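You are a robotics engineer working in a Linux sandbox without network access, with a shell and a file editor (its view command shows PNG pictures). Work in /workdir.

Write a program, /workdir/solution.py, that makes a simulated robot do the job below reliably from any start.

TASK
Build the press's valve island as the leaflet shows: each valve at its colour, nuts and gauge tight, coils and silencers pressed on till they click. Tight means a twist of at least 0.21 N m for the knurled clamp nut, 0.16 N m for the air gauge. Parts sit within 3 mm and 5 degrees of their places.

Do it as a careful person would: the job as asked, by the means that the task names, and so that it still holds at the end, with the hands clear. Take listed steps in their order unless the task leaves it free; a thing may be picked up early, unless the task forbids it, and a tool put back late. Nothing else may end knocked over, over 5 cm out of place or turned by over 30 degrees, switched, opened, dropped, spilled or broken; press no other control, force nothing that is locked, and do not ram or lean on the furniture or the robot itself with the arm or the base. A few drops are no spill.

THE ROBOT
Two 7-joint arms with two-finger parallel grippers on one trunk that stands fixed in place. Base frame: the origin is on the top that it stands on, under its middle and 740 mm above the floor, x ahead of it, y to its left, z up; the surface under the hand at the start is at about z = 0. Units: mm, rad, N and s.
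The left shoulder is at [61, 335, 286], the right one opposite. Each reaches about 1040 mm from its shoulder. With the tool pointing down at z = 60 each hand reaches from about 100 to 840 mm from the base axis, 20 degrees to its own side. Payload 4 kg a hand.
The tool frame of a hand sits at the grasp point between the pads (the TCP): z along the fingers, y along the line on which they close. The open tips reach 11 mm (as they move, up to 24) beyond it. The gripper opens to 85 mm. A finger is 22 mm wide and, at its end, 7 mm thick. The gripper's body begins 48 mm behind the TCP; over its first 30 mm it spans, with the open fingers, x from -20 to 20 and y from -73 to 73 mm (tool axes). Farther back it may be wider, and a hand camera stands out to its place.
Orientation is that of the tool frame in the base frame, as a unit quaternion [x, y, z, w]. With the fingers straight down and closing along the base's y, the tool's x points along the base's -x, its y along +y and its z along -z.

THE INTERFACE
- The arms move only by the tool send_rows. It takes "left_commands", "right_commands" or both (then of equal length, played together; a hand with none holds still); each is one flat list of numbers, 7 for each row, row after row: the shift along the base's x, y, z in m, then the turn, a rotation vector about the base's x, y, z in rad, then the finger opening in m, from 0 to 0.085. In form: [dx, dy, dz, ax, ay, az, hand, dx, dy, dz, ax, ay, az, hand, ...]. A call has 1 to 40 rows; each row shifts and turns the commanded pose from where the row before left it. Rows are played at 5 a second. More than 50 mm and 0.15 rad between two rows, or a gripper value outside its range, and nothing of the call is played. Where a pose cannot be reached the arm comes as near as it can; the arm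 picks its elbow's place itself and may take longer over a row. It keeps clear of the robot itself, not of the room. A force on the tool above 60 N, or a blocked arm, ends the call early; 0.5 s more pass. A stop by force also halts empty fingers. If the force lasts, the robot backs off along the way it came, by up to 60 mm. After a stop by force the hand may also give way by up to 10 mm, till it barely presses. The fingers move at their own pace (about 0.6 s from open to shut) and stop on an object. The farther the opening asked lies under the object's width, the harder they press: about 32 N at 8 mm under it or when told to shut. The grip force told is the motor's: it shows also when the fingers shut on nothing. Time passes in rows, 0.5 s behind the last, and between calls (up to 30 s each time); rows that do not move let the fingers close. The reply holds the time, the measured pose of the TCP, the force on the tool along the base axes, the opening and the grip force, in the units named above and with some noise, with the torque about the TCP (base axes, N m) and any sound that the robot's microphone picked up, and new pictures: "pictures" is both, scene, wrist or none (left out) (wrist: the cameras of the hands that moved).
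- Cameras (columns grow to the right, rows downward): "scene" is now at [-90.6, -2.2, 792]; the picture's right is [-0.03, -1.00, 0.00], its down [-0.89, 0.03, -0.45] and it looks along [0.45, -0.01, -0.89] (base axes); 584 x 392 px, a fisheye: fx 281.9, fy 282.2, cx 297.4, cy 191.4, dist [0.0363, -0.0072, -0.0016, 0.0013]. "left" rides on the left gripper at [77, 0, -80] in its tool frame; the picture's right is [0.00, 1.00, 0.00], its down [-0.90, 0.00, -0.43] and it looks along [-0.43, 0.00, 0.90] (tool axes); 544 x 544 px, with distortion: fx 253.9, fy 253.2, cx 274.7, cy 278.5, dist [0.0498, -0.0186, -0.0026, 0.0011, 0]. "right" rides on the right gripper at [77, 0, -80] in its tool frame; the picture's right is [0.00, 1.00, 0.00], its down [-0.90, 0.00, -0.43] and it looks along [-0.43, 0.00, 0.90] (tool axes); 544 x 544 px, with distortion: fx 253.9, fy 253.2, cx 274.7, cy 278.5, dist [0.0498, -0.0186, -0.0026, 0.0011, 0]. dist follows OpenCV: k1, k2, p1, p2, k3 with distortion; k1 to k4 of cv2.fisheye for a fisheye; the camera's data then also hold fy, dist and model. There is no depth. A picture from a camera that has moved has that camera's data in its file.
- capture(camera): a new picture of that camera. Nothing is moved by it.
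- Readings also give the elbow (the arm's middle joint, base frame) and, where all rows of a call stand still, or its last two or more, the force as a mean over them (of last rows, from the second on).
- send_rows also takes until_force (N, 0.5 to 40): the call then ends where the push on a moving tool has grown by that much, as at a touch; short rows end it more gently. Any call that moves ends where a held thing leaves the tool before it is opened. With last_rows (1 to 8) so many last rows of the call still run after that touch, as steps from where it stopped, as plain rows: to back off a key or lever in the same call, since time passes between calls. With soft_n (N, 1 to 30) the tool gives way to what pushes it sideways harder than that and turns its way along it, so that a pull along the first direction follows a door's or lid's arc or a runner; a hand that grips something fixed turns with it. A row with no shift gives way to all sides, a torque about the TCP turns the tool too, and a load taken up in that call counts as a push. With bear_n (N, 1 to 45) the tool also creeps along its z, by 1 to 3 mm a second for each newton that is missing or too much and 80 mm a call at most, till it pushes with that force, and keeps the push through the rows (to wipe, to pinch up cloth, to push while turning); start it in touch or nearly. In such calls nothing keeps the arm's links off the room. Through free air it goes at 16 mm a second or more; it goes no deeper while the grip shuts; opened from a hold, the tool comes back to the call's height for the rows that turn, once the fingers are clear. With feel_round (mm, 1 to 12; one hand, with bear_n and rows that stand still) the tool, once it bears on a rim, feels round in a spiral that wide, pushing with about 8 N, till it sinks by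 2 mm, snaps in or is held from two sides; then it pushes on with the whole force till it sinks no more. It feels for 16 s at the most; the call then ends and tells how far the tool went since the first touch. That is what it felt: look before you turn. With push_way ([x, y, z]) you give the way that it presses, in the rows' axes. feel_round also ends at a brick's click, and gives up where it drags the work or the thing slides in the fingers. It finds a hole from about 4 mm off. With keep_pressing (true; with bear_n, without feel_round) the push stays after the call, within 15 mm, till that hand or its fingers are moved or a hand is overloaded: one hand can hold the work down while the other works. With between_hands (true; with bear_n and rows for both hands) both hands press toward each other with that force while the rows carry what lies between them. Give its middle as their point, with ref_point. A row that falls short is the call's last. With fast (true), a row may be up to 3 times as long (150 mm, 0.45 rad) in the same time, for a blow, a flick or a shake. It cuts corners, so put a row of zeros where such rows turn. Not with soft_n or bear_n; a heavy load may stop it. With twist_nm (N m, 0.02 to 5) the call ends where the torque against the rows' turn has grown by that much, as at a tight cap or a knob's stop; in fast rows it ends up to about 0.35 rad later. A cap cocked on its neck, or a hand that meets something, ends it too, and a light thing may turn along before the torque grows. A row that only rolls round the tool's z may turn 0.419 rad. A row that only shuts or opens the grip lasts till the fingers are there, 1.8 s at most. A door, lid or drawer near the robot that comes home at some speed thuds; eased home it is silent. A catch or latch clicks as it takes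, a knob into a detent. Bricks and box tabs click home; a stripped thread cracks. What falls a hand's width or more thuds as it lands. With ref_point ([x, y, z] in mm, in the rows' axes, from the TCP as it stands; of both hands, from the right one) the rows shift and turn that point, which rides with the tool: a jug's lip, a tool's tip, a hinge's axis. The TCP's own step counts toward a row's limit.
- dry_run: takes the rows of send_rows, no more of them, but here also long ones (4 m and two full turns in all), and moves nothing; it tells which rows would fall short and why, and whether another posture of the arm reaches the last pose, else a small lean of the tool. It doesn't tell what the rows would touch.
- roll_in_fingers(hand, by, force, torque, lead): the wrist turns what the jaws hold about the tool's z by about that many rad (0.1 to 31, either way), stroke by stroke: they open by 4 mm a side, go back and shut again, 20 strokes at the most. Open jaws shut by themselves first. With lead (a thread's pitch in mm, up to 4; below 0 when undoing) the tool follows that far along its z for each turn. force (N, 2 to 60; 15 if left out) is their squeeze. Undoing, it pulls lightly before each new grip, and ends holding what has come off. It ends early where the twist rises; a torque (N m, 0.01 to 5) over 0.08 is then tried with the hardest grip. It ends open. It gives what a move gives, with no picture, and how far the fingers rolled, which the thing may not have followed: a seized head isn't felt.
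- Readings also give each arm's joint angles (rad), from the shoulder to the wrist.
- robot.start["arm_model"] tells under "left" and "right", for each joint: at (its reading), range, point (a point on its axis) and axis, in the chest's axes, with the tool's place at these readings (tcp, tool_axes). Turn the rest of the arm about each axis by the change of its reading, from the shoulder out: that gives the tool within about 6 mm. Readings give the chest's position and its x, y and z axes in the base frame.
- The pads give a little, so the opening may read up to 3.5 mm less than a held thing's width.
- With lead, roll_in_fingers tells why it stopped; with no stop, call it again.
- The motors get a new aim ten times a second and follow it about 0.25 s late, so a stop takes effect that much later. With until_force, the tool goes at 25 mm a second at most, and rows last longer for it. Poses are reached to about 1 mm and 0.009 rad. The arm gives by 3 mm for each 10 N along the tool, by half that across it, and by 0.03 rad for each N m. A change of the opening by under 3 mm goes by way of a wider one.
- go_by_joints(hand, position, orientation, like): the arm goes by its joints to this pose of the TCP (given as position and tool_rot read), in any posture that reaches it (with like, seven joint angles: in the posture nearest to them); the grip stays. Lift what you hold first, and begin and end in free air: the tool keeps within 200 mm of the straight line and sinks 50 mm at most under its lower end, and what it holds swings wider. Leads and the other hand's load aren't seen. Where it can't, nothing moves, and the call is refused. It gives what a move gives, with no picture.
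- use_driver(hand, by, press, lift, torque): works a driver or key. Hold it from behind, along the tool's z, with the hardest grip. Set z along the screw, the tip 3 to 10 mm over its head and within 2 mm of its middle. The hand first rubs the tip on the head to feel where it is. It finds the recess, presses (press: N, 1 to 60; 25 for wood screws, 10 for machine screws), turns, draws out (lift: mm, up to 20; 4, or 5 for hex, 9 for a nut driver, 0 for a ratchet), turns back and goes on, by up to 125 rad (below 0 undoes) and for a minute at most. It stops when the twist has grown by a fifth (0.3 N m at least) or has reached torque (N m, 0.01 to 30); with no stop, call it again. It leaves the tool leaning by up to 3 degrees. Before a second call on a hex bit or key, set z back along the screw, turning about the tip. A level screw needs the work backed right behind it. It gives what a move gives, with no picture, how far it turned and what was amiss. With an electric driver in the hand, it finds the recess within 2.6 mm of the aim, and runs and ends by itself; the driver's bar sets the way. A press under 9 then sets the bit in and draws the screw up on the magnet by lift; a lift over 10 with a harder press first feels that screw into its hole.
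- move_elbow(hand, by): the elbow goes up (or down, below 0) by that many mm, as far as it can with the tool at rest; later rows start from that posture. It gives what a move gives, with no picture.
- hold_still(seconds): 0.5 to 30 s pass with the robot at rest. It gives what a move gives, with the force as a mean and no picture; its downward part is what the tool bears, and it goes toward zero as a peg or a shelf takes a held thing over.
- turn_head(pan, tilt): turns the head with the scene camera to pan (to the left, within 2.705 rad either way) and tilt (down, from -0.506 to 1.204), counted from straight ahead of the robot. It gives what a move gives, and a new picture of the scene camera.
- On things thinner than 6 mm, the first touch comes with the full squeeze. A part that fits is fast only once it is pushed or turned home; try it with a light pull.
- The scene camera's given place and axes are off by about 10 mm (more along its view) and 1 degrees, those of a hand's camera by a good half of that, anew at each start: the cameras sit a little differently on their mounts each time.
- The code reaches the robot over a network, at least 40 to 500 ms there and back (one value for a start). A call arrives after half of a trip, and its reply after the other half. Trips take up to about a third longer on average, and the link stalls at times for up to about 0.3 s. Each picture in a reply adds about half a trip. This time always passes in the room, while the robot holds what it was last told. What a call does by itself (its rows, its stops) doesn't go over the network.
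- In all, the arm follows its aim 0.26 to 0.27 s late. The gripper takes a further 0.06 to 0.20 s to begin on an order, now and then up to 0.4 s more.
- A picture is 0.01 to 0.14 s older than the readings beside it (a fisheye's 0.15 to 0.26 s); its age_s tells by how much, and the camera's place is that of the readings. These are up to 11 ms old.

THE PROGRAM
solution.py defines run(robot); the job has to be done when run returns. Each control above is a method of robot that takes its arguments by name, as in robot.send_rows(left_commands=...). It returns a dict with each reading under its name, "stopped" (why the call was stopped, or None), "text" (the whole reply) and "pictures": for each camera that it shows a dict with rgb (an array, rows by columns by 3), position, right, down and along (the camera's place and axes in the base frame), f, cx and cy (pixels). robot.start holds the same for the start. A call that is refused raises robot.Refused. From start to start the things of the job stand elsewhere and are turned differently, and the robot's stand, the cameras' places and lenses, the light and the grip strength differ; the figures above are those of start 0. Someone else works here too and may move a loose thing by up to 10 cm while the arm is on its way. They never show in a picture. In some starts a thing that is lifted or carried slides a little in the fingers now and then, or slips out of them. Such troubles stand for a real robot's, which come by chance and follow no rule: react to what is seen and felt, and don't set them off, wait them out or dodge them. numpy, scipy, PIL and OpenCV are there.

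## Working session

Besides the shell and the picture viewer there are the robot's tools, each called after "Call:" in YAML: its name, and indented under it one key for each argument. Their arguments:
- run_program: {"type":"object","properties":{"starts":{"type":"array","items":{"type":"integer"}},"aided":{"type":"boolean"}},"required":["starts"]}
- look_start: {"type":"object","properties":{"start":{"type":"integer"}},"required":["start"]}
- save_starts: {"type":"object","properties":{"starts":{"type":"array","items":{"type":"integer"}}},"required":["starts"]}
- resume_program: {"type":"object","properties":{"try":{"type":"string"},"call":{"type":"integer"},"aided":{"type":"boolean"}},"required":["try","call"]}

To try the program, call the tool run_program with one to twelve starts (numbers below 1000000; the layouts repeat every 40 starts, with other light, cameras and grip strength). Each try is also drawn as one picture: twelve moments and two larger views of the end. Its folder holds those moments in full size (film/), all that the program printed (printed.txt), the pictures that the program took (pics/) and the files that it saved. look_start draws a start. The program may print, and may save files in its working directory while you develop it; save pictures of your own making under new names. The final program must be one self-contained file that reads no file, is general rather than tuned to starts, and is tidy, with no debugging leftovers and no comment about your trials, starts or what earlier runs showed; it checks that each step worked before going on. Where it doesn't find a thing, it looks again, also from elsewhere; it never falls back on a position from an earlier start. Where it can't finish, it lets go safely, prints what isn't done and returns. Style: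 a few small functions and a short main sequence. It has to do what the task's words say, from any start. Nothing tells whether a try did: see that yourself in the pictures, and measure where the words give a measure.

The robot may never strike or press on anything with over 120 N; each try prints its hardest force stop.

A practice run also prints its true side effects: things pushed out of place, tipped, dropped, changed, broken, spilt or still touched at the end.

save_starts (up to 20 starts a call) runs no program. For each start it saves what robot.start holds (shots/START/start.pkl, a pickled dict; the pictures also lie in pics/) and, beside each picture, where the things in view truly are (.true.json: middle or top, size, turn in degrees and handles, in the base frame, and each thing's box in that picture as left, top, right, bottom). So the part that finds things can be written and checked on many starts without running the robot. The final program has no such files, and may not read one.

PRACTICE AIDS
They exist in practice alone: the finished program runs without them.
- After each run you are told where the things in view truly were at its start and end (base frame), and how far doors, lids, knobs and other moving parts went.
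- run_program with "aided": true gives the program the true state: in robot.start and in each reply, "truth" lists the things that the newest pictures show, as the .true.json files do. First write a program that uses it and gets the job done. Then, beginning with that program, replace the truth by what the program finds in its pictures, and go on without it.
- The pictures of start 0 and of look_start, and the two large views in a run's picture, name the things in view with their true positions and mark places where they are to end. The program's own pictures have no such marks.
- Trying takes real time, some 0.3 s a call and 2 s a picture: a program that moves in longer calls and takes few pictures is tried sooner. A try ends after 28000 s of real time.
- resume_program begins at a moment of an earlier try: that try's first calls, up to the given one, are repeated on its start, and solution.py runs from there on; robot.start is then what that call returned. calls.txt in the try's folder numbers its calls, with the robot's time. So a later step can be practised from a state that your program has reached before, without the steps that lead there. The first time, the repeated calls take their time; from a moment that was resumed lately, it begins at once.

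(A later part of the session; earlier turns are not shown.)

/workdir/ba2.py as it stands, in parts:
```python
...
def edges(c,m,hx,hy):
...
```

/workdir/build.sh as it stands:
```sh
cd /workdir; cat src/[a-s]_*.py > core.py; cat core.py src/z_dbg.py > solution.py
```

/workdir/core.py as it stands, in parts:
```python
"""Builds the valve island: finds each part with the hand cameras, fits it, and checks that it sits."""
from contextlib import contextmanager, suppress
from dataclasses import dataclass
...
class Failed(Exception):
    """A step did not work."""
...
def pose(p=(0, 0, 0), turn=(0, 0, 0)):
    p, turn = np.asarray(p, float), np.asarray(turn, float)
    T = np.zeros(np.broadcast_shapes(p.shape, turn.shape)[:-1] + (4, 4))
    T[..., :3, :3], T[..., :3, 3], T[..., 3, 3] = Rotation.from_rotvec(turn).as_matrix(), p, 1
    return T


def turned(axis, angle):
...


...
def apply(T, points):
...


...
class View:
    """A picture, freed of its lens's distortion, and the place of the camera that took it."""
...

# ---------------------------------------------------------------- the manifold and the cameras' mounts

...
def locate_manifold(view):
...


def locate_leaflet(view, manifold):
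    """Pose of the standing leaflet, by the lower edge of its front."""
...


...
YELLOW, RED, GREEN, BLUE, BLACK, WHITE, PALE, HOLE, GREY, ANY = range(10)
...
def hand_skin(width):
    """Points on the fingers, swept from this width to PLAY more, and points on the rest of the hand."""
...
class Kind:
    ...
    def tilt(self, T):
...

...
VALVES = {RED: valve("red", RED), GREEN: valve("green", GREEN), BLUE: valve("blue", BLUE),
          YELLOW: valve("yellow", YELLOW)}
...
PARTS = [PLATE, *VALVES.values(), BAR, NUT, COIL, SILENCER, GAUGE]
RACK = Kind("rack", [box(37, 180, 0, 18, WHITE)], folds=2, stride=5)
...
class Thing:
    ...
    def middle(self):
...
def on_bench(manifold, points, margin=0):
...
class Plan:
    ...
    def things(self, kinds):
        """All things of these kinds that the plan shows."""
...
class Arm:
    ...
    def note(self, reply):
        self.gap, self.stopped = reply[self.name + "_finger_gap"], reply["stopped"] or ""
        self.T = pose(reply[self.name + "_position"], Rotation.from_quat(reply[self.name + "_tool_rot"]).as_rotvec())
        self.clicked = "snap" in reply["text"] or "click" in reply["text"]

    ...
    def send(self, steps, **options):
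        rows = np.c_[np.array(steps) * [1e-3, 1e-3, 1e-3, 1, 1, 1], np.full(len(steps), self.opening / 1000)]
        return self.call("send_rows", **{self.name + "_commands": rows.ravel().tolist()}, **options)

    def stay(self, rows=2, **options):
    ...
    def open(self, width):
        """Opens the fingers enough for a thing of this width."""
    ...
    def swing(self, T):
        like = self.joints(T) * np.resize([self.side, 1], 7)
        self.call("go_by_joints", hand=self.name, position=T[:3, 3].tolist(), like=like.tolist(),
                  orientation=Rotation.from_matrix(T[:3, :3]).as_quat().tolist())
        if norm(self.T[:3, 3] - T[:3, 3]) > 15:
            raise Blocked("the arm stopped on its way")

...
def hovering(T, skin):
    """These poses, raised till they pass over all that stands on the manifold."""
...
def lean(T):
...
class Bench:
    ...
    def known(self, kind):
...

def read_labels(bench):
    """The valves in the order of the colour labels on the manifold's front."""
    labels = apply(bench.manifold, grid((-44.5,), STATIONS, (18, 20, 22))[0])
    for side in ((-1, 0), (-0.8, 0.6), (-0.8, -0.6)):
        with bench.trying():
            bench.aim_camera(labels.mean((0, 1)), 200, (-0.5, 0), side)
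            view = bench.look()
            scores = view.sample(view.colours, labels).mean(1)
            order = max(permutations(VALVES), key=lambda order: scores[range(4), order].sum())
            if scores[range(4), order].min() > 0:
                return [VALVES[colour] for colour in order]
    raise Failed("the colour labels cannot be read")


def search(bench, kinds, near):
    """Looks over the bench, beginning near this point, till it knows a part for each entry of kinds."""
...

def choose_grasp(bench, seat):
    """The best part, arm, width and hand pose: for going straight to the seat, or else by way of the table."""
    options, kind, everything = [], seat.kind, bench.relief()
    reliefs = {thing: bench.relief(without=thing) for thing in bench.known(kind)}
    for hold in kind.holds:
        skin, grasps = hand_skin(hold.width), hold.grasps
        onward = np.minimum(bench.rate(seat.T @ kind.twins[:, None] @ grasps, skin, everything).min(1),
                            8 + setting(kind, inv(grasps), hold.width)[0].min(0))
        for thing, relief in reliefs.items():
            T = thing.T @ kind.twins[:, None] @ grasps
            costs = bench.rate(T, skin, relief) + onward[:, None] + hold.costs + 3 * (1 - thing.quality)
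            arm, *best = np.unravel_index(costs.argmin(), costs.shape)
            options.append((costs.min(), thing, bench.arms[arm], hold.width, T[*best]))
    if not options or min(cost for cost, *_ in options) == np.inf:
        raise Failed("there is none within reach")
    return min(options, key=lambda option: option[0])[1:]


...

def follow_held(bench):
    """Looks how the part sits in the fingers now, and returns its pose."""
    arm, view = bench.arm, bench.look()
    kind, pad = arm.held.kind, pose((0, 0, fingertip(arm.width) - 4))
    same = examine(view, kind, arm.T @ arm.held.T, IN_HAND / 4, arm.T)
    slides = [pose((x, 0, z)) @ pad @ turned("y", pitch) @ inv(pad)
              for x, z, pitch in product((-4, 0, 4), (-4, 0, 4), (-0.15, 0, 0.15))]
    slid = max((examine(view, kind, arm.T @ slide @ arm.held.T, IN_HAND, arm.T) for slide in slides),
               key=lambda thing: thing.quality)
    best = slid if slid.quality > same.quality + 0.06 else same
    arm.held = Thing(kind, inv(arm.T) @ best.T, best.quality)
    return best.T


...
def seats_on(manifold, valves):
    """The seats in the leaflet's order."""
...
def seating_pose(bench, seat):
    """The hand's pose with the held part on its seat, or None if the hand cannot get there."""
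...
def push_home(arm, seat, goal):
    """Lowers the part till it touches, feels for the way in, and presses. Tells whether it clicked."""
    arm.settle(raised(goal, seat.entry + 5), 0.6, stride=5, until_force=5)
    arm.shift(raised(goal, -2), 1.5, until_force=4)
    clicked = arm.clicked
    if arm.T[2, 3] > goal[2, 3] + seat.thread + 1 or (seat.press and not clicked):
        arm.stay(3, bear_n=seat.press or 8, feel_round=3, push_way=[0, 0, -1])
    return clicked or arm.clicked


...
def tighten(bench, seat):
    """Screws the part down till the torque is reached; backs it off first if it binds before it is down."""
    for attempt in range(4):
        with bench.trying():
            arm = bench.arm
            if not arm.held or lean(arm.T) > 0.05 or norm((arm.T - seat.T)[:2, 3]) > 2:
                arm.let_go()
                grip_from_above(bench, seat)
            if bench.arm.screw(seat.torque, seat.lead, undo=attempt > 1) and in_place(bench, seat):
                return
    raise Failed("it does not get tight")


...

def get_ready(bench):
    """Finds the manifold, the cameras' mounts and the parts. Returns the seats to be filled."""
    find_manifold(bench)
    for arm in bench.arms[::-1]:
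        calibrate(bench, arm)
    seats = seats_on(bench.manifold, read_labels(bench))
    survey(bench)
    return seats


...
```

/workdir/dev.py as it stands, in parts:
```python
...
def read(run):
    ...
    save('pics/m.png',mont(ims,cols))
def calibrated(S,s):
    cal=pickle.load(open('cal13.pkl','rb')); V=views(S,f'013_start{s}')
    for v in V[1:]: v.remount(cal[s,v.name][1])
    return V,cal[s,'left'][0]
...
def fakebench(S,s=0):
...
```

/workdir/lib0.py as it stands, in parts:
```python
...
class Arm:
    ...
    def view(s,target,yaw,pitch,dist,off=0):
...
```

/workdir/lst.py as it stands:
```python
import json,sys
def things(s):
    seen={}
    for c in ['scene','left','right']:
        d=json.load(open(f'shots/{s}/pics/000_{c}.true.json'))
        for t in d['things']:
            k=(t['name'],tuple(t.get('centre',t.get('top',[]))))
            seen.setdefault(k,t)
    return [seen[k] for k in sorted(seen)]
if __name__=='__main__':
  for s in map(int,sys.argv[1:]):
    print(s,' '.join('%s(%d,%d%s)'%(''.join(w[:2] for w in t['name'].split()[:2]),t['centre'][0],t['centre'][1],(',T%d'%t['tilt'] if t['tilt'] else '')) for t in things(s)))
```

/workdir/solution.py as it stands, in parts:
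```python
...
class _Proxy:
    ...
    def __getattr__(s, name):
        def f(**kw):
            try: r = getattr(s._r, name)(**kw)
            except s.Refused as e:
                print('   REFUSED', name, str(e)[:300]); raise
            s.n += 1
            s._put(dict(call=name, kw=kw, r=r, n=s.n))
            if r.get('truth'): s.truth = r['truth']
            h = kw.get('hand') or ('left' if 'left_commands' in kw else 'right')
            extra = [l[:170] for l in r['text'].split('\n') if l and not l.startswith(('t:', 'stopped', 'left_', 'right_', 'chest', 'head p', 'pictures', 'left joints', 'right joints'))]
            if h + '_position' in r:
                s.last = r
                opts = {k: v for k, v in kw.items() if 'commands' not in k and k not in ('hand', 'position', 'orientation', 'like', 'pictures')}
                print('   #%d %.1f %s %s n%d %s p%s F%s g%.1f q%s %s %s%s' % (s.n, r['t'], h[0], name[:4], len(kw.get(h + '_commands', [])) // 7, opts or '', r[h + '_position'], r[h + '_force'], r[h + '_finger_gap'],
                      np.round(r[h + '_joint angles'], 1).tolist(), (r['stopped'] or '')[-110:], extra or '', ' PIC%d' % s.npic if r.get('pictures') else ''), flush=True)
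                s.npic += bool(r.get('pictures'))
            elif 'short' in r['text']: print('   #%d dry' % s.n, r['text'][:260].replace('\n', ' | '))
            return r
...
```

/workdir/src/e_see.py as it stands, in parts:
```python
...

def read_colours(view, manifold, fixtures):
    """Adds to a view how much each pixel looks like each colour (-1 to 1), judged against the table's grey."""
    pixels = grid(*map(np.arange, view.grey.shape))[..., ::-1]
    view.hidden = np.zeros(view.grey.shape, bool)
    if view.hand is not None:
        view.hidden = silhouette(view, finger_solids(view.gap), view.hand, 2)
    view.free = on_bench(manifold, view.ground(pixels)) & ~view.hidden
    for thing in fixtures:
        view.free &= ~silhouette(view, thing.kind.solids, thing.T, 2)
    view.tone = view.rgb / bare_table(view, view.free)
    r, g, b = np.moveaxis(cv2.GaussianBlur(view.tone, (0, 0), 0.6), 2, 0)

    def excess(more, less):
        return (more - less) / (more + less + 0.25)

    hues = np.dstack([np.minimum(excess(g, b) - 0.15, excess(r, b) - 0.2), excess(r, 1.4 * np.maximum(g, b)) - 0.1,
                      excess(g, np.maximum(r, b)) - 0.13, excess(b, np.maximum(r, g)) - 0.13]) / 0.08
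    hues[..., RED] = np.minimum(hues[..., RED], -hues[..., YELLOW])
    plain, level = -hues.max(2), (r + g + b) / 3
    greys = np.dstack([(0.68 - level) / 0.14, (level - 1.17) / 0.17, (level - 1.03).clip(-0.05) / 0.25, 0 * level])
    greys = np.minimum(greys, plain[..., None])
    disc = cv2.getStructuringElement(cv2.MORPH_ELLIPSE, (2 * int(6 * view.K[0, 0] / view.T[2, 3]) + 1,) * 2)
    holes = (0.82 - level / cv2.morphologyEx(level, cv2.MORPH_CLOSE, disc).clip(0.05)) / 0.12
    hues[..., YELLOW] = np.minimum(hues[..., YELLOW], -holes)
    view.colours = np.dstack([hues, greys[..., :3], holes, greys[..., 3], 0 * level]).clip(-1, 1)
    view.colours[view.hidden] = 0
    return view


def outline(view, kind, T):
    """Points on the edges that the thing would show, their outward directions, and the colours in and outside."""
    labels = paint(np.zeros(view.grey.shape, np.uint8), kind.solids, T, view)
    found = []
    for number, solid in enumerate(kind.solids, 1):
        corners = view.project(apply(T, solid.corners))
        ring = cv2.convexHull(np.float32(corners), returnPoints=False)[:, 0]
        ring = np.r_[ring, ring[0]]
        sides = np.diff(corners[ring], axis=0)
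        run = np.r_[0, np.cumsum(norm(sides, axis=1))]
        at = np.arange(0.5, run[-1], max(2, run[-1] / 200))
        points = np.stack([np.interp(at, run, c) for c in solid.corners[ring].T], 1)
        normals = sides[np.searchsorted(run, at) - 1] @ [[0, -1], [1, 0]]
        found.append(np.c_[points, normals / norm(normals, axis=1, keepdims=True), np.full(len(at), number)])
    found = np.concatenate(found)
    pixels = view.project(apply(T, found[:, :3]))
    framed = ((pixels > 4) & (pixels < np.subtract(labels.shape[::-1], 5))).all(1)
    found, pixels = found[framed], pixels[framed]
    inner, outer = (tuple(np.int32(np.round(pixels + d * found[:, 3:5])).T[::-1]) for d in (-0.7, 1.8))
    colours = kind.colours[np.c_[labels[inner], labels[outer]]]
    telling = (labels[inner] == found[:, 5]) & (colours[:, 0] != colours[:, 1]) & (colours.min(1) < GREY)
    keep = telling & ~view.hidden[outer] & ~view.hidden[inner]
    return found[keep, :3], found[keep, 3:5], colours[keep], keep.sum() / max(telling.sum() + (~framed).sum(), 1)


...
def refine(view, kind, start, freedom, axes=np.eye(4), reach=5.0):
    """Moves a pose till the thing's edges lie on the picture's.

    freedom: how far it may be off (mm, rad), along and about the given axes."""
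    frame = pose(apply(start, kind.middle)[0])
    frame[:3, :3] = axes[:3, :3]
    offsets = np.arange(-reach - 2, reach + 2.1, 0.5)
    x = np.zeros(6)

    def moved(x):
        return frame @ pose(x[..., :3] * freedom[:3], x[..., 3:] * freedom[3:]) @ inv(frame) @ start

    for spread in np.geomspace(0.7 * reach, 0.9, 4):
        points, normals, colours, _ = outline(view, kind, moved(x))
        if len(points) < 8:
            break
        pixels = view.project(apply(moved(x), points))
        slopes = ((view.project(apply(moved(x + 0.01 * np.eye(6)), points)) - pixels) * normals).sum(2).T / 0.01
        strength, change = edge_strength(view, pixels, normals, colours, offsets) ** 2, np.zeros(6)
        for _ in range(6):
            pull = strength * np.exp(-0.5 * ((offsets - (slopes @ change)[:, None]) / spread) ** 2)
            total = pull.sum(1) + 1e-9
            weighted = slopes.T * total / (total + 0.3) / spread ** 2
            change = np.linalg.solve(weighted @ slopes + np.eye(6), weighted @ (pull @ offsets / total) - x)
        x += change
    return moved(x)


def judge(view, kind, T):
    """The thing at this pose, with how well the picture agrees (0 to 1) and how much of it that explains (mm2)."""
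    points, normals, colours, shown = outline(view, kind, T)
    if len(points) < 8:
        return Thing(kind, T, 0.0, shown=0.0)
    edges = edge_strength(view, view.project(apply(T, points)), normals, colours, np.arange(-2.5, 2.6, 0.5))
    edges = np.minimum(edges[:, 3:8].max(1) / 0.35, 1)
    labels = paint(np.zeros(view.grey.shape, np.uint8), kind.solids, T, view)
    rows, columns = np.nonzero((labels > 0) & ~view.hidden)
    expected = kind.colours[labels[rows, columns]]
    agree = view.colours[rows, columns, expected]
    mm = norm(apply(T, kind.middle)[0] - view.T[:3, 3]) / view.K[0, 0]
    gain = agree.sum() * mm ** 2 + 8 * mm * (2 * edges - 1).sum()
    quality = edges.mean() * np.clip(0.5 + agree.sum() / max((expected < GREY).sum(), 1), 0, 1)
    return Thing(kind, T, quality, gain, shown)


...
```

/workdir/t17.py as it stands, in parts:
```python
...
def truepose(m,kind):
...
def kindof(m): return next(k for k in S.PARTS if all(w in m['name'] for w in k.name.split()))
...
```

View /workdir/pics/m.png

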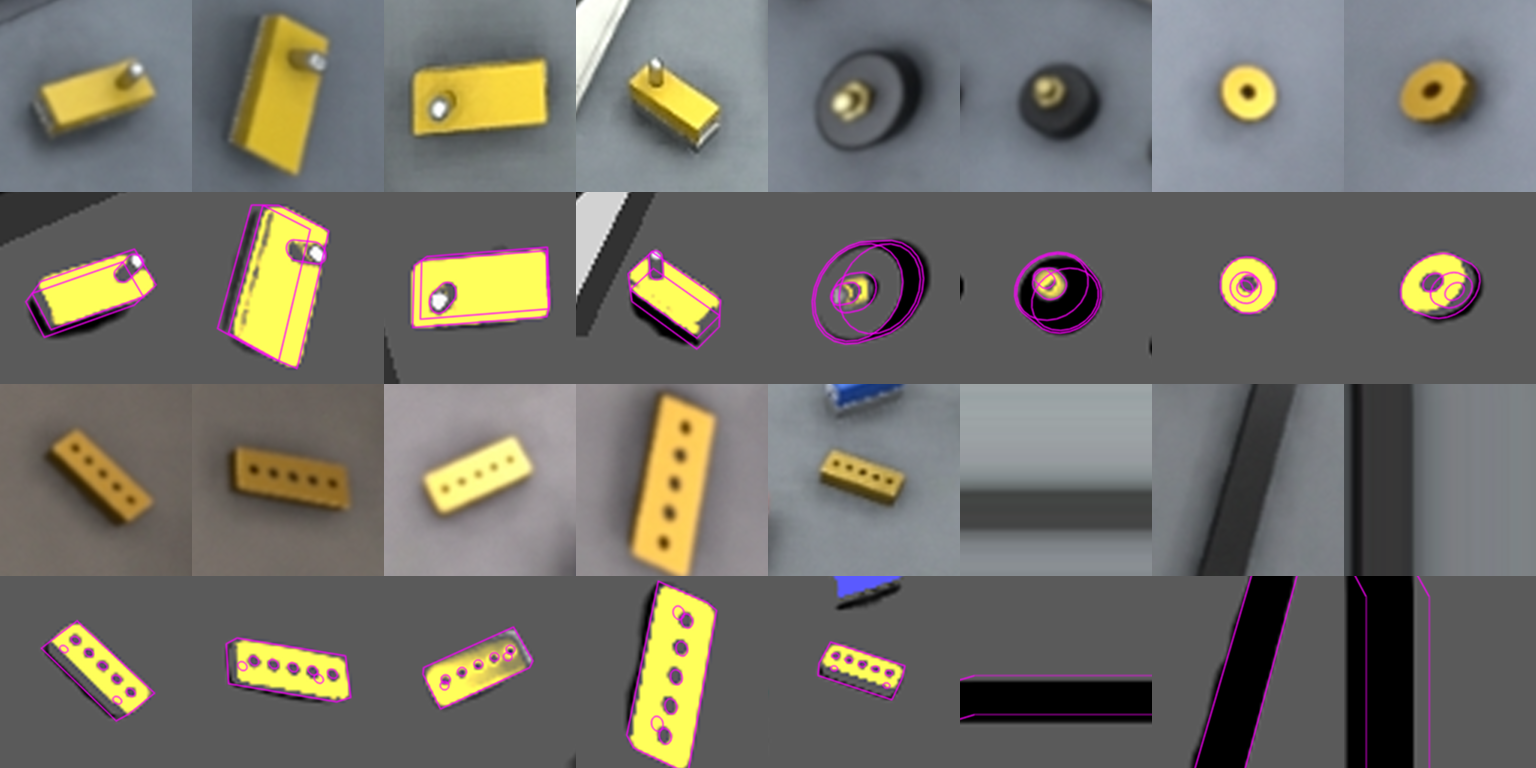

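```bash
cd /workdir && python3 - <<'E'
s=open('src/e_see.py').read()
s=s.replace("""    disc = cv2.getStructuringElement(cv2.MORPH_ELLIPSE, (2 * int(6 * view.K[0, 0] / view.T[2, 3]) + 1,) * 2)
    holes = (0.82 - level / cv2.morphologyEx(level, cv2.MORPH_CLOSE, disc).clip(0.05)) / 0.12
""","""    holes = (0.82 - level / filled(level, int(7 * view.K[0, 0] / view.T[2, 3]))) / 0.12
""")
s=s.replace("""def read_colours(""",'''def filled(image, radius):
    """The image without its dark spots up to this radius; dark strips stay."""
    lines = [cv2.line(np.zeros((2 * radius + 1,) * 2, np.uint8), np.int32(radius - end), np.int32(radius + end), 1)
             for end in np.round(radius * turned("z", np.arange(8) * pi / 8)[:, :2, 0])]
    return np.min([cv2.morphologyEx(image, cv2.MORPH_CLOSE, line) for line in lines], axis=0).clip(0.05)


def read_colours(''')
s=s.replace(" & (colours[:, 0] != colours[:, 1]) & (colours.min(1) < GREY)"," & (colours[:, 0] != colours[:, 1])")
s=s.replace("""    if len(points) < 8:
        return Thing(kind, T, 0.0, shown=0.0)""","""    coloured = colours.min(1) < GREY
    if coloured.sum() < 8:
        return Thing(kind, T, 0.0, shown=0.0)""")
s=s.replace("quality = edges.mean() *","quality = edges[coloured].mean() *")
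open('src/e_see.py','w').write(s)
E
sh build.sh; python3 t17.py; (python3 t13.py "(2,3,8,9)" > o1.txt 2>&1 & python3 t13.py "(10,11,19,21)" > o2.txt 2>&1; wait); cat o1.txt o2.txt
```

```text
8 4 yellow valve [ 0.5 -0.7  0. ] 0.92 1714 1.0
8 5 yellow valve [-1.1 -2.2  0. ] 1.0 3382 1.0
11 4 yellow valve [-0.9  0.7  0. ] 0.99 3103 1.0
11 3 yellow valve [-1.8  2.5  0. ] 0.97 1708 1.0
8 13 air gauge [-0.4 -1.   0. ] 0.81 1597 1.0
8 12 air gauge [-0.4 -0.7  0. ] 0.87 1214 1.0
11 14 clamp nut [-0.7  0.7  0. ] 1.0 1177 1.0
11 18 clamp nut [-1.3  0.2  0. ] 0.98 1593 1.0
3 4 throttle plate [-1.2  0.4  0. ] 0.99 2924 1.0
3 5 throttle plate [-0.2  0.5  0. ] 1.0 2854 1.0
10 4 throttle plate [-0.4 -1.3  0. ] 0.79 1439 1.0
10 5 throttle plate [0.3 0.  0. ] 0.97 4405 1.0
10 14 throttle plate [-0.4 -0.   0. ] 0.97 1814 1.0
2 15 clamp bar [0.4 2.  0. ] 0.95 3598 0.27
2 3 clamp bar [0.4 0.4 0. ] 0.96 9135 1.0
2 4 clamp bar [0.6 0.9 0. ] 0.93 7941 0.35
  view 3  ! red valve [429. 137.  24.] q0.77 g1110 s1.00 t0 near: red valve 10 t0
  view 15  ! coil [287. 412.  11.] q0.78 g1939 s1.00 t90 near: blue valve 79 t0
start 2 [5.6, 4.5, 4.5, 1.3, 1.0, 1.7, 0.9, 2.8, 0.6] [  78.3 -333.8    9. ] 16 found 15 missing [('black clamp bar', [295.0, 506.0, 5.0], 0)]
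  final  ! coil [287. 412.  11.] q0.78 g1939 s1.00 t90 near: blue valve 79 t0
  final  ! silencer [ 353. -319.   27.] q0.73 g690 s1.00 t0 near: white silencer 144 t90
  final  ! air gauge [ 355. -384.   28.] q0.85 g3901 s1.00 t0 near: black coil 125 t0
  view 5  ! silencer [ 448. -212.   24.] q0.83 g1828 s1.00 t0 near: white silencer 42 t0
  view 13  ! silencer [ 447. -213.   24.] q0.97 g828 s1.00 t0 near: white silencer 41 t0
  view 14  ! silencer [ 447. -214.   24.] q0.99 g427 s1.00 t0 near: white silencer 40 t0
  view 18  ! silencer [ 448. -212.   24.] q0.86 g1185 s1.00 t0 near: white silencer 42 t0
start 3 [6.1, 5.0, 5.8, 2.1, 1.2, 2.4, 2.4, 2.5, 1.0] [  78.3 -335.5    9. ] 16 found 16 missing []
  final  ! silencer [ 448. -212.   24.] q0.86 g1185 s1.00 t0 near: white silencer 42 t0
  final  ! air gauge [ 453. -316.   18.] q0.77 g2864 s1.00 t0 near: white silencer 62 t0
start 8 [5.1, 4.6, 4.9, 0.4, 3.9, 2.4, 2.7, 1.9, 1.2] [  79.1 -335.7    9. ] 18 found 18 missing []
  view 15  ! coil [41. 49. 11.] q0.56 g460 s1.00 t90 near: throttle plate 30 t0
start 9 [2.3, 4.4, 6.1, 1.0, 3.5, 3.6, 1.1, 2.4, 3.0] [  78.6 -334.6    9. ] 18 found 18 missing []
  final  ! coil [41. 49. 11.] q0.56 g460 s1.00 t90 near: throttle plate 30 t0
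start 10 [3.5, 3.7, 3.8, 0.5, 3.1, 2.2, 1.7, 2.4, 1.8] [  80.3 -335.2    9. ] 17 found 17 missing []
  final  ! air gauge [ 265. -622.   18.] q0.69 g3980 s1.00 t0 near: black coil 110 t0
  view 13  ! silencer [ 356. -181.    8.] q0.61 g635 s1.00 t90 near: white silencer 22 t0
start 11 [6.4, 2.3, 7.0, 1.1, 1.0, 3.2, 2.2, 2.7, 1.9] [  78.1 -334.7    9. ] 16 found 16 missing []
  final  ! air gauge [ 304. -324.   20.] q0.80 g4680 s0.84 t90 near: black coil 83 t0
  final  ! silencer [ 352. -269.   28.] q0.80 g574 s1.00 t0 near: black coil 81 t0
  view 4  ! coil [ 337. -124.   11.] q0.83 g673 s1.00 t90 near: white silencer 17 t0
start 19 [3.8, 4.4, 4.0, 1.4, 0.4, 0.4, 0.6, 1.2, 0.5] [  80.7 -335.5    9. ] 18 found 15 missing [('green valve', [99.0, 681.0, 24.0], 0), ('throttle plate', [68.0, 612.0, 6.0], 0), ('throttle plate', [200.0, 688.0, 6.0], 0)]
start 21 [5.3, 4.7, 3.5, 1.9, 0.6, 1.1, 1.8, 2.8, 2.0] [  82.1 -338.7    9. ] 18 found 17 missing [('throttle plate', [178.0, 607.0, 6.0], 0)]
```

```bash
cd /workdir && df -h . | tail -1; ls runs/013_start9 runs/013_start9/pics | head -30; head -5 runs/013_start9/calls.txt; tail -3 runs/013_start9/calls.txt | cut -c1-200; python3 - <<'E'
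import pickle
from dev import read
L=read('013_start9'); print(len(L), L[-1]['n']); print(L[-1]['r'].keys()); print(L[-1]['r']['text'])
E
```

```text
/dev/vda        252G  2.0G   80G   3% /
runs/013_start9:
calls.txt
film
film.png
log.pkl
pics
printed.txt
solution.py

runs/013_start9/pics:
000_left.json
000_left.png
000_right.json
000_right.png
000_scene.json
000_scene.png
005_scene.json
005_scene.png
007_left.json
007_left.png
010_left.json
010_left.png
013_left.json
013_left.png
015_left.json
015_left.png
018_left.json
018_left.png
020_left.json
020_left.png
1 12.5 s go_by_joints
2 17.7 s go_by_joints
3 19.1 s turn_head
4 22.4 s send_rows
5 24.3 s send_rows
43 103.7 s send_rows
44 104.9 s send_rows
45 111.0 s send_rows
46 45
dict_keys(['stopped', 'text', 't', 'left_position', 'left_tool_rot', 'left_force', 'left_torque', 'left_finger_gap', 'left_grip_force', 'left_joint angles', 'left_elbow', 'right_position', 'right_tool_rot', 'right_force', 'right_torque', 'right_finger_gap', 'right_grip_force', 'right_joint angles', 'right_elbow', "right joints allow a turn about the tool's z of", 'chest position', 'chest axes', 'head pan, tilt', 'truth', 'pictures'])
t: 111.0
left_position: [172.9, 647.9, 340.9]
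left_tool_rot: [0.819, 0.573, 0.0, 0.0]
left_force: [-0.2, 0.2, 0.0]
left_torque: [0.03, 0.02, -0.01]
left_finger_gap: 85.3
left_grip_force: 0.0
left_joint angles: [-2.334, 0.349, -1.473, 1.653, 0.349, 1.459, -0.394]
left_elbow: [-42.8, 422.1, 684.9]
right_position: [174.9, -648.7, 338.7]
right_tool_rot: [0.819, -0.574, 0.0, -0.002]
right_force: [-0.3, 0.0, -0.5]
right_torque: [-0.01, -0.01, 0.02]
right_finger_gap: 85.1
right_grip_force: 0.1
right_joint angles: [-2.314, 0.482, -1.62, 1.655, 0.478, 1.518, -0.562]
right_elbow: [-77.0, -460.6, 660.7]
right joints allow a turn about the tool's z of: [2.967, -4.189]
chest position: [-0.1, 0.2, 285.8]
chest axes: [[1.0, 0.0, 0.0], [0.0, 1.0, 0.0], [0.0, 0.0, 1.0]]
head pan, tilt: [0.0, 1.15]
```

```bash
cd /workdir && python3 - <<'E'
s=open('src/f_arm.py').read()
s=s.replace('''self.clicked = "snap" in reply["text"] or "click" in reply["text"]''','''self.clicked = bool(re.search("heard.*(snap|click)", reply["text"]))''')
open('src/f_arm.py','w').write(s)
s=open('src/a_geom.py').read()
s=s.replace("from contextlib","import re\nfrom contextlib")
open('src/a_geom.py','w').write(s)
E
cat > src/z_dbg.py <<'E'


# ================================================================ development only
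import pickle as _pickle, time as _time, traceback as _tb, sys as _sys, base64 as _b64, zlib as _zlib
_KINDS = {k.name: k for k in PARTS + [RACK]}
def _ser(t): return t and (t.kind.name, t.T, t.quality, t.gain, t.shown)
def _des(t): return t and Thing(_KINDS[t[0]], *t[1:])
def _state(b):
    return dict(manifold=b.manifold, leaflet=b.leaflet, rack=_ser(b.rack), loose=[_ser(t) for t in b.loose], fitted=[_ser(t) for t in b.fitted],
                arm=b.arms.index(b.arm), arms=[(a.mount, a.opening, a.width, _ser(a.held)) for a in b.arms])
def _restore(b, d):
    b.manifold, b.leaflet, b.rack, b.arm = d['manifold'], d['leaflet'], _des(d['rack']), b.arms[d['arm']]
    b.loose, b.fitted = [_des(t) for t in d['loose']], [_des(t) for t in d['fitted']]
    for a, x in zip(b.arms, d['arms']): a.mount, a.opening, a.width, a.held = *x[:3], _des(x[3])
def _p(T):
    z = T[:3, 2]; return '(%.1f %.1f %.1f y%.0f t%.0f)' % (*T[:3, 3], np.degrees(np.arctan2(T[1, 0], T[0, 0])), np.degrees(np.arccos(min(abs(z[2]), 1))) * (1 if z[2] > 0 else -1))
class _Proxy:
    def __init__(s, robot, n=0):
        s._r, s.start, s.Refused, s._f, s.n, s.t0 = robot, robot.start, robot.Refused, open('log.pkl', 'wb'), n, _time.time()
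        s._t, s.bench, s.t, s.events = open('log.txt', 'w'), None, robot.start['t'], []
    def put(s, d): _pickle.dump(d, s._f); s._f.flush()
    def say(s, *a): print(*a, file=s._t, flush=True)
    def __getattr__(s, name):
        def f(**kw):
            try: r = getattr(s._r, name)(**kw)
            except s.Refused as e:
                s.say('   REFUSED', name, str(e)[:300]); raise
            s.n += 1; s.t = r['t']; stack = [fr.name for fr in _tb.extract_stack()[:-1] if not fr.name.startswith(('_', '<')) and fr.name not in ('call', 'send', 'run', 'stay')][-4:]
            s.put(dict(call=name, kw=kw, r=r, n=s.n, stack=stack, state=_state(s.bench) if r.get('pictures') else None))
            h = kw.get('hand') or ('left' if 'left_commands' in kw else 'right')
            extra = [l[:110] for l in r['text'].split('\n') if l and not l.startswith(('t:', 'stopped', 'left_', 'right_', 'chest', 'head p', 'pictures', 'left joints', 'right joints', 'truth'))]
            opts = ' '.join('%s=%s' % (k[:5], v) for k, v in kw.items() if 'commands' not in k and k not in ('hand', 'position', 'orientation', 'like', 'pictures', 'push_way'))
            T = pose(r[h + '_position'], Rotation.from_quat(r[h + '_tool_rot']).as_rotvec())
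            s.say('   #%d %.0fs %s %s n%d %s %s F%s g%.1f %s%s%s%s' % (s.n, r['t'], h[0], '.'.join(stack[-2:]), len(kw.get(h + '_commands', [])) // 7, opts, _p(T), np.round(r[h + '_force']).astype(int).tolist(), r[h + '_finger_gap'],
                  'q%s ' % np.round(r[h + '_joint angles'], 1).tolist() if name == 'go_by_joints' else '', (r['stopped'] or '')[-75:], extra or '', ' PIC' if r.get('pictures') else ''))
            return r
        return f
def _hook(name, after, owner=None):
    old = getattr(owner, name) if owner else globals()[name]
    def _w(*a, **k):
        r = old(*a, **k); after(r, *a, **k); return r
    setattr(owner, name, _w) if owner else globals().__setitem__(name, _w)
def _install(p):
    _hook('choose_grasp', lambda r, b, seat: p.say(' plan', r[0].kind.name, _p(r[0].T), 'q%.2f' % r[0].quality, r[1].name, 'w', r[2], _p(r[3])))
    _hook('observe', lambda r, b: p.say(' seen', '; '.join('%s %d,%d t%d q%.2f' % (t.kind.name.replace(' valve', 'V').split()[-1], *t.middle[:2], np.degrees(t.kind.tilt(t.T)), t.quality) for t in r)), Bench)
    _hook('follow_held', lambda r, b: p.say(' held', _p(r), 'q%.2f' % b.arm.held.quality, 'in hand', np.round(apply(b.arm.held.T, b.arm.held.kind.middle)[0], 1).tolist()))
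    _hook('calibrate', lambda r, b, a: p.say(' cal', a.name, _p(b.manifold), a.mount.round(3).tolist()))
    _hook('read_labels', lambda r, b: p.say(' labels', [k.name for k in r]))
    def ex(r, view, kind, T, *a, **k):
        who = _sys._getframe(2).f_code.co_name
        if who in ('pick', 'in_place'): p.say(' exam', who, _p(r.T), 'q%.2f' % r.quality, 'moved', np.round(apply(r.T - T, kind.middle)[0], 1).tolist())
    _hook('examine', ex)
    oldfit, oldinit, oldtry = fit, Bench.__init__, Bench.trying
    def _fit(b, seat, *a):
        p.say('FIT', len(b.fitted), seat.kind.name, 'call', p.n, 't %.0f' % p.t); p.put(dict(call='fit', n=p.n, r={}, state=_state(b)))
        if len(b.fitted) >= _STOP: raise Failed('dev stop')
        return oldfit(b, seat, *a)
    def _init(b, r): oldinit(b, r); p.bench = b
    @contextmanager
    def _trying(b):
        with oldtry(b):
            try: yield
            except Failed as e:
                p.say('TROUBLE', type(e).__name__, e); p.events.append('%d:#%d %s' % (len(b.fitted), p.n, str(e)[:40])); raise
    globals()['fit'], Bench.__init__, Bench.trying = _fit, _init, _trying
    if _RESUME:
        def _ready(b):
            _restore(b, _RESUME); return seats_on(b.manifold, [VALVES[c] for c in (BLUE, RED, GREEN, YELLOW)])[len(b.fitted):]
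        globals()['get_ready'] = _ready
_run = run
def run(robot):
    p = _Proxy(robot, _RESUME['n'] if _RESUME else 0); _install(p)
    try: _run(p)
    except Exception: print(_tb.format_exc()); p.say(_tb.format_exc())
    print(p.events[:12], len(p.events)); print('sim %.0f s, real %.0f s, cpu %.0f s, calls %d' % (p.t, _time.time() - p.t0, _time.process_time(), p.n))
E
cat > build.sh <<'E'
# usage: build.sh [stop-after-n-parts] [run step]   (the last two: resume state)
cd /workdir; cat src/[a-s]_*.py > core.py; cat core.py src/z_dbg.py > solution.py
echo "_STOP = ${1:-99}" >> solution.py
if [ -n "$2" ]; then python3 - "$2" "$3" >> solution.py <<'P'
import sys,pickle,base64
from dev import read
l=[l for l in read(sys.argv[1]) if l['call']=='fit' and len(l['state']['fitted'])==int(sys.argv[2])][0]
print('_RESUME = _pickle.loads(_b64.b64decode(%r))'%base64.b64encode(pickle.dumps(dict(l['state'],n=l['n'])))); print('resume at call',l['n'],file=sys.stderr)
P
else echo "_RESUME = None" >> solution.py; fi
E
sh build.sh 2
cat > sim.py <<'E'
"kinematic stand-in for the robot, to test the planner on true layouts"
import core as S, numpy as np, sys, time
from dev import *
from lst import things
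from t17 import truepose, kindof
np.set_printoptions(suppress=True,linewidth=200,precision=1)
def layout(s):
    b=fakebench(S,s); v=S.View(b.robot.start['pictures']['scene']); m=S.locate_manifold(v)
    if m is None: return None
    l=S.locate_leaflet(v,m); b.manifold=S.pose((np.clip(round(m[0,3]/25)*25,225,300),round(m[1,3]/50)*50,0))
    b.leaflet=S.pose(-m[:3,3])@l if l is not None else S.pose((280,0,0)); b.rack=S.Thing(S.RACK,b.manifold@S.pose((80,-335,0)))
    b.loose=[S.Thing(kindof(t),truepose(t,kindof(t))) for t in things(s) if t['name']!='leaflet' and any(all(w in t['name'] for w in k.name.split()) for k in S.PARTS) and S.on_bench(b.manifold,np.array(t['centre'])).all()]
    for a in b.arms: a.T=a.parking
    return b
if __name__=='__main__':
  for s in eval(sys.argv[1]):
    b=layout(s)
    if b is None: print(s,'no manifold'); continue
    out=[]; t0=time.time(); n=0
    for seat in S.seats_on(b.manifold,[S.VALVES[c] for c in (S.BLUE,S.RED,S.GREEN,S.YELLOW)]):
        nm=seat.kind.name.split()[-1][:3]
        if b.known(seat.kind):
            n+=1
            try:
                t,a,w,T=S.choose_grasp(b,seat); b.arm=a; a.T=S.hovering(T,S.hand_skin(w)); a.width=w; a.held=S.Thing(t.kind,S.inv(T)@t.T); b.loose.remove(t); g=S.seating_pose(b,seat)
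                ln=np.degrees(S.lean(T))
                out.append('%s%s%s'%(nm,a.name[0].upper(),'' if ln<1 and w==t.kind.holds[0].width and g is not None else '[w%d l%d%s]'%(w,ln,' RELAY' if g is None else '>%d'%np.degrees(S.lean(g)))))
                a.held=None
            except S.Failed as e: out.append(nm+' FAIL %s'%[t.middle.round() for t in b.known(seat.kind)])
        b.fitted.append(S.Thing(seat.kind,seat.T))
    print(s,b.manifold[:2,3],' '.join(out),'%.1fs'%((time.time()-t0)/n),flush=True)
E
(timeout 550 python3 sim.py "range(0,8)" > o1.txt 2>&1 & timeout 550 python3 sim.py "range(8,16)" > o2.txt 2>&1; wait); cat o1.txt o2.txt
```

```text
Traceback (most recent call last):
  File "/workdir/sim.py", line 25, in <module>
    t,a,w,T=S.choose_grasp(b,seat); b.arm=a; a.T=S.hovering(T,S.hand_skin(w)); a.width=w; a.held=S.Thing(t.kind,S.inv(T)@t.T); b.loose.remove(t); g=S.seating_pose(b,seat)
            ~~~~~~~~~~~~~~^^^^^^^^
  File "/workdir/core.py", line 1069, in choose_grasp
    onward = np.minimum(bench.rate(seat.T @ kind.twins[:, None] @ grasps, skin, everything).min(1),
                        ~~~~~~~~~~^^^^^^^^^^^^^^^^^^^^^^^^^^^^^^^^^^^^^^^^^^^^^^^^^^^^^^^^^
  File "/workdir/core.py", line 899, in rate
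    cost[fit] = (crowding[crowding < np.inf] + arm.strain(low, high) + 2 * lean(low) ** 2
                                               ~~~~~~~~~~^^^^^^^^^^^
  File "/workdir/core.py", line 784, in strain
    q, wrist = self.joints(both), (both[..., :3, 3] - HAND * both[..., :3, 2] - self.shoulder)[..., :2]
               ~~~~~~~~~~~^^^^^^
  File "/workdir/core.py", line 769, in joints
    R = turned("y", -lift - elbow) @ turned("z", -bearing) @ T
        ~~~~~~^^^^^^^^^^^^^^^^^^^^
  File "/workdir/core.py", line 38, in turned
    return pose(turn=np.multiply.outer(angle, np.eye(3)["xyz".index(axis)]))
  File "/workdir/core.py", line 33, in pose
    T[..., :3, :3], T[..., :3, 3], T[..., 3, 3] = Rotation.from_rotvec(turn).as_matrix(), p, 1
                                                  ~~~~~~~~~~~~~~~~~~~~^^^^^^
  File "scipy/spatial/transform/_rotation.pyx", line 1280, in scipy.spatial.transform._rotation.Rotation.from_rotvec
ValueError: Expected `rot_vec` to have shape (3,) or (N, 3), got (2, 1440, 3)
Traceback (most recent call last):
  File "/workdir/sim.py", line 25, in <module>
    t,a,w,T=S.choose_grasp(b,seat); b.arm=a; a.T=S.hovering(T,S.hand_skin(w)); a.width=w; a.held=S.Thing(t.kind,S.inv(T)@t.T); b.loose.remove(t); g=S.seating_pose(b,seat)
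            ~~~~~~~~~~~~~~^^^^^^^^
  File "/workdir/core.py", line 1069, in choose_grasp
    onward = np.minimum(bench.rate(seat.T @ kind.twins[:, None] @ grasps, skin, everything).min(1),
                        ~~~~~~~~~~^^^^^^^^^^^^^^^^^^^^^^^^^^^^^^^^^^^^^^^^^^^^^^^^^^^^^^^^^
  File "/workdir/core.py", line 899, in rate
    cost[fit] = (crowding[crowding < np.inf] + arm.strain(low, high) + 2 * lean(low) ** 2
                                               ~~~~~~~~~~^^^^^^^^^^^
  File "/workdir/core.py", line 784, in strain
    q, wrist = self.joints(both), (both[..., :3, 3] - HAND * both[..., :3, 2] - self.shoulder)[..., :2]
               ~~~~~~~~~~~^^^^^^
  File "/workdir/core.py", line 769, in joints
    R = turned("y", -lift - elbow) @ turned("z", -bearing) @ T
        ~~~~~~^^^^^^^^^^^^^^^^^^^^
  File "/workdir/core.py", line 38, in turned
    return pose(turn=np.multiply.outer(angle, np.eye(3)["xyz".index(axis)]))
  File "/workdir/core.py", line 33, in pose
    T[..., :3, :3], T[..., :3, 3], T[..., 3, 3] = Rotation.from_rotvec(turn).as_matrix(), p, 1
                                                  ~~~~~~~~~~~~~~~~~~~~^^^^^^
  File "scipy/spatial/transform/_rotation.pyx", line 1280, in scipy.spatial.transform._rotation.Rotation.from_rotvec
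ValueError: Expected `rot_vec` to have shape (3,) or (N, 3), got (2, 8, 3)
```

```bash
cd /workdir && ls && wc -l src/* && cat src/a_geom.py src/b_view.py
```

```text
ba.py
ba2.py
build.sh
cal13.pkl
cal_left.pkl
cal_right.pkl
core.py
dev.py
lib0.py
lib1.py
lst.py
mont.py
o1.txt
o2.txt
old_t_cal.py
pics
rect.py
runs
shots
sim.py
solution.py
src
start0
t1.py
t10.py
t11.py
t12.py
t13.py
t14.py
t15.py
t16.py
t17.py
t2.py
t3.py
t4.py
t5.py
t6.py
t7.py
t8.py
t9.py
views0.pkl
   62 src/a_geom.py
   59 src/b_view.py
   73 src/c_cal.py
  203 src/d_models.py
  265 src/e_see.py
  156 src/f_arm.py
  156 src/g_bench.py
  332 src/h_job.py
   75 src/z_dbg.py
 1381 total
"""Builds the valve island: finds each part with the hand cameras, fits it, and checks that it sits."""
import re
from contextlib import contextmanager, suppress
from dataclasses import dataclass
from functools import cache
from itertools import permutations, product

import cv2
import numpy as np
from numpy import pi, radians
from numpy.linalg import inv, norm
from scipy.optimize import least_squares
from scipy.spatial.transform import Rotation


class Failed(Exception):
    """A step did not work."""


class Blocked(Failed):
    """The hand could not work at the pose that was chosen."""


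class Slipped(Failed):
    """The held part left the fingers."""


# ---------------------------------------------------------------- poses (4 x 4, mm)

def pose(p=(0, 0, 0), turn=(0, 0, 0)):
    p, turn = np.asarray(p, float), np.asarray(turn, float)
    T = np.zeros(np.broadcast_shapes(p.shape, turn.shape)[:-1] + (4, 4))
    T[..., :3, :3], T[..., :3, 3], T[..., 3, 3] = Rotation.from_rotvec(turn).as_matrix(), p, 1
    return T


def turned(axis, angle):
    return pose(turn=np.multiply.outer(angle, np.eye(3)["xyz".index(axis)]))


def raised(T, height):
    return pose((0, 0, height)) @ T


def apply(T, points):
    return points @ np.swapaxes(T[..., :3, :3], -1, -2) + T[..., None, :3, 3]


def step(a, b):
    """Shift and rotation vector, in base axes, from pose a to pose b."""
    return np.r_[b[:3, 3] - a[:3, 3], Rotation.from_matrix(b[:3, :3] @ a[:3, :3].T).as_rotvec()]


def wrap(angle):
    return (angle + pi) % (2 * pi) - pi


def grid(*axes):
    return np.stack(np.meshgrid(*axes, indexing="ij"), -1).astype(float)


DOWN = turned("y", pi)


# ---------------------------------------------------------------- pictures

CAMERA = np.array([77.0, 0, -80])


class View:
    """A picture, freed of its lens's distortion, and the place of the camera that took it."""

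    def __init__(self, picture, hand=None, gap=85.0, mount=np.zeros(6)):
        self.hand, self.gap = hand, gap
        lens = np.array([[picture["f"], 0, picture["cx"]], [0, picture["fy"], picture["cy"]], [0, 0, 1]])
        size, dist = picture["rgb"].shape[1::-1], np.array(picture["dist"], float)
        if picture["model"] == "fisheye":
            size, self.K = (900, 600), np.array([[280.0, 0, 450], [0, 280, 300], [0, 0, 1]])
            maps = cv2.fisheye.initUndistortRectifyMap(lens, dist[:4], np.eye(3), self.K, size, cv2.CV_32F)
        else:
            self.K = lens
            maps = cv2.initUndistortRectifyMap(lens, dist, np.eye(3), lens, size, cv2.CV_32F)
        self.rgb = cv2.remap(np.float32(picture["rgb"]), *maps, cv2.INTER_CUBIC, borderMode=cv2.BORDER_REPLICATE)
        self.grey = self.rgb.mean(2)
        self.nominal = pose(picture["position"] if hand is None else apply(hand, CAMERA)[0])
        axes = np.array([picture["right"], picture["down"], picture["along"]]).T
        self.nominal[:3, :3] = Rotation.from_matrix(axes).as_matrix()
        self.remount(mount)

    def remount(self, mount):
        self.T = self.nominal @ pose(mount[:3], mount[3:])
        return self

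    def project(self, points):
        p = (points - self.T[:3, 3]) @ self.T[:3, :3] @ self.K.T
        return p[..., :2] / np.maximum(p[..., 2:], 1)

    def ground(self, pixels, z=0.0):
        """Where the rays of these pixels meet the level plane at height z."""
        rays = np.concatenate([pixels, np.ones_like(pixels[..., :1])], -1) @ inv(self.K).T @ self.T[:3, :3].T
        return self.T[:3, 3] + rays * (z - self.T[2, 3]) / np.minimum(rays[..., 2:], -1e-3)

    def sample(self, image, points):
        return lookup(image, self.project(points))


def lookup(image, pixels):
    pixels = np.float32(pixels)
    return cv2.remap(image, pixels[..., 0], pixels[..., 1], cv2.INTER_LINEAR, borderMode=cv2.BORDER_REPLICATE)


def level_grid(xs, ys, z):
    return grid(xs, ys, (z,))[:, :, 0]


def best_match(image, template, mask=None):
    """Quality and place (row, column of its middle) of the template's best match."""
    match = cv2.matchTemplate(image, np.float32(template), cv2.TM_CCOEFF_NORMED, mask=mask)
    match = np.nan_to_num(match, posinf=0, neginf=0)
    i, j = np.unravel_index(match.argmax(), match.shape)
    return match[i, j], i + template.shape[0] // 2, j + template.shape[1] // 2
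```

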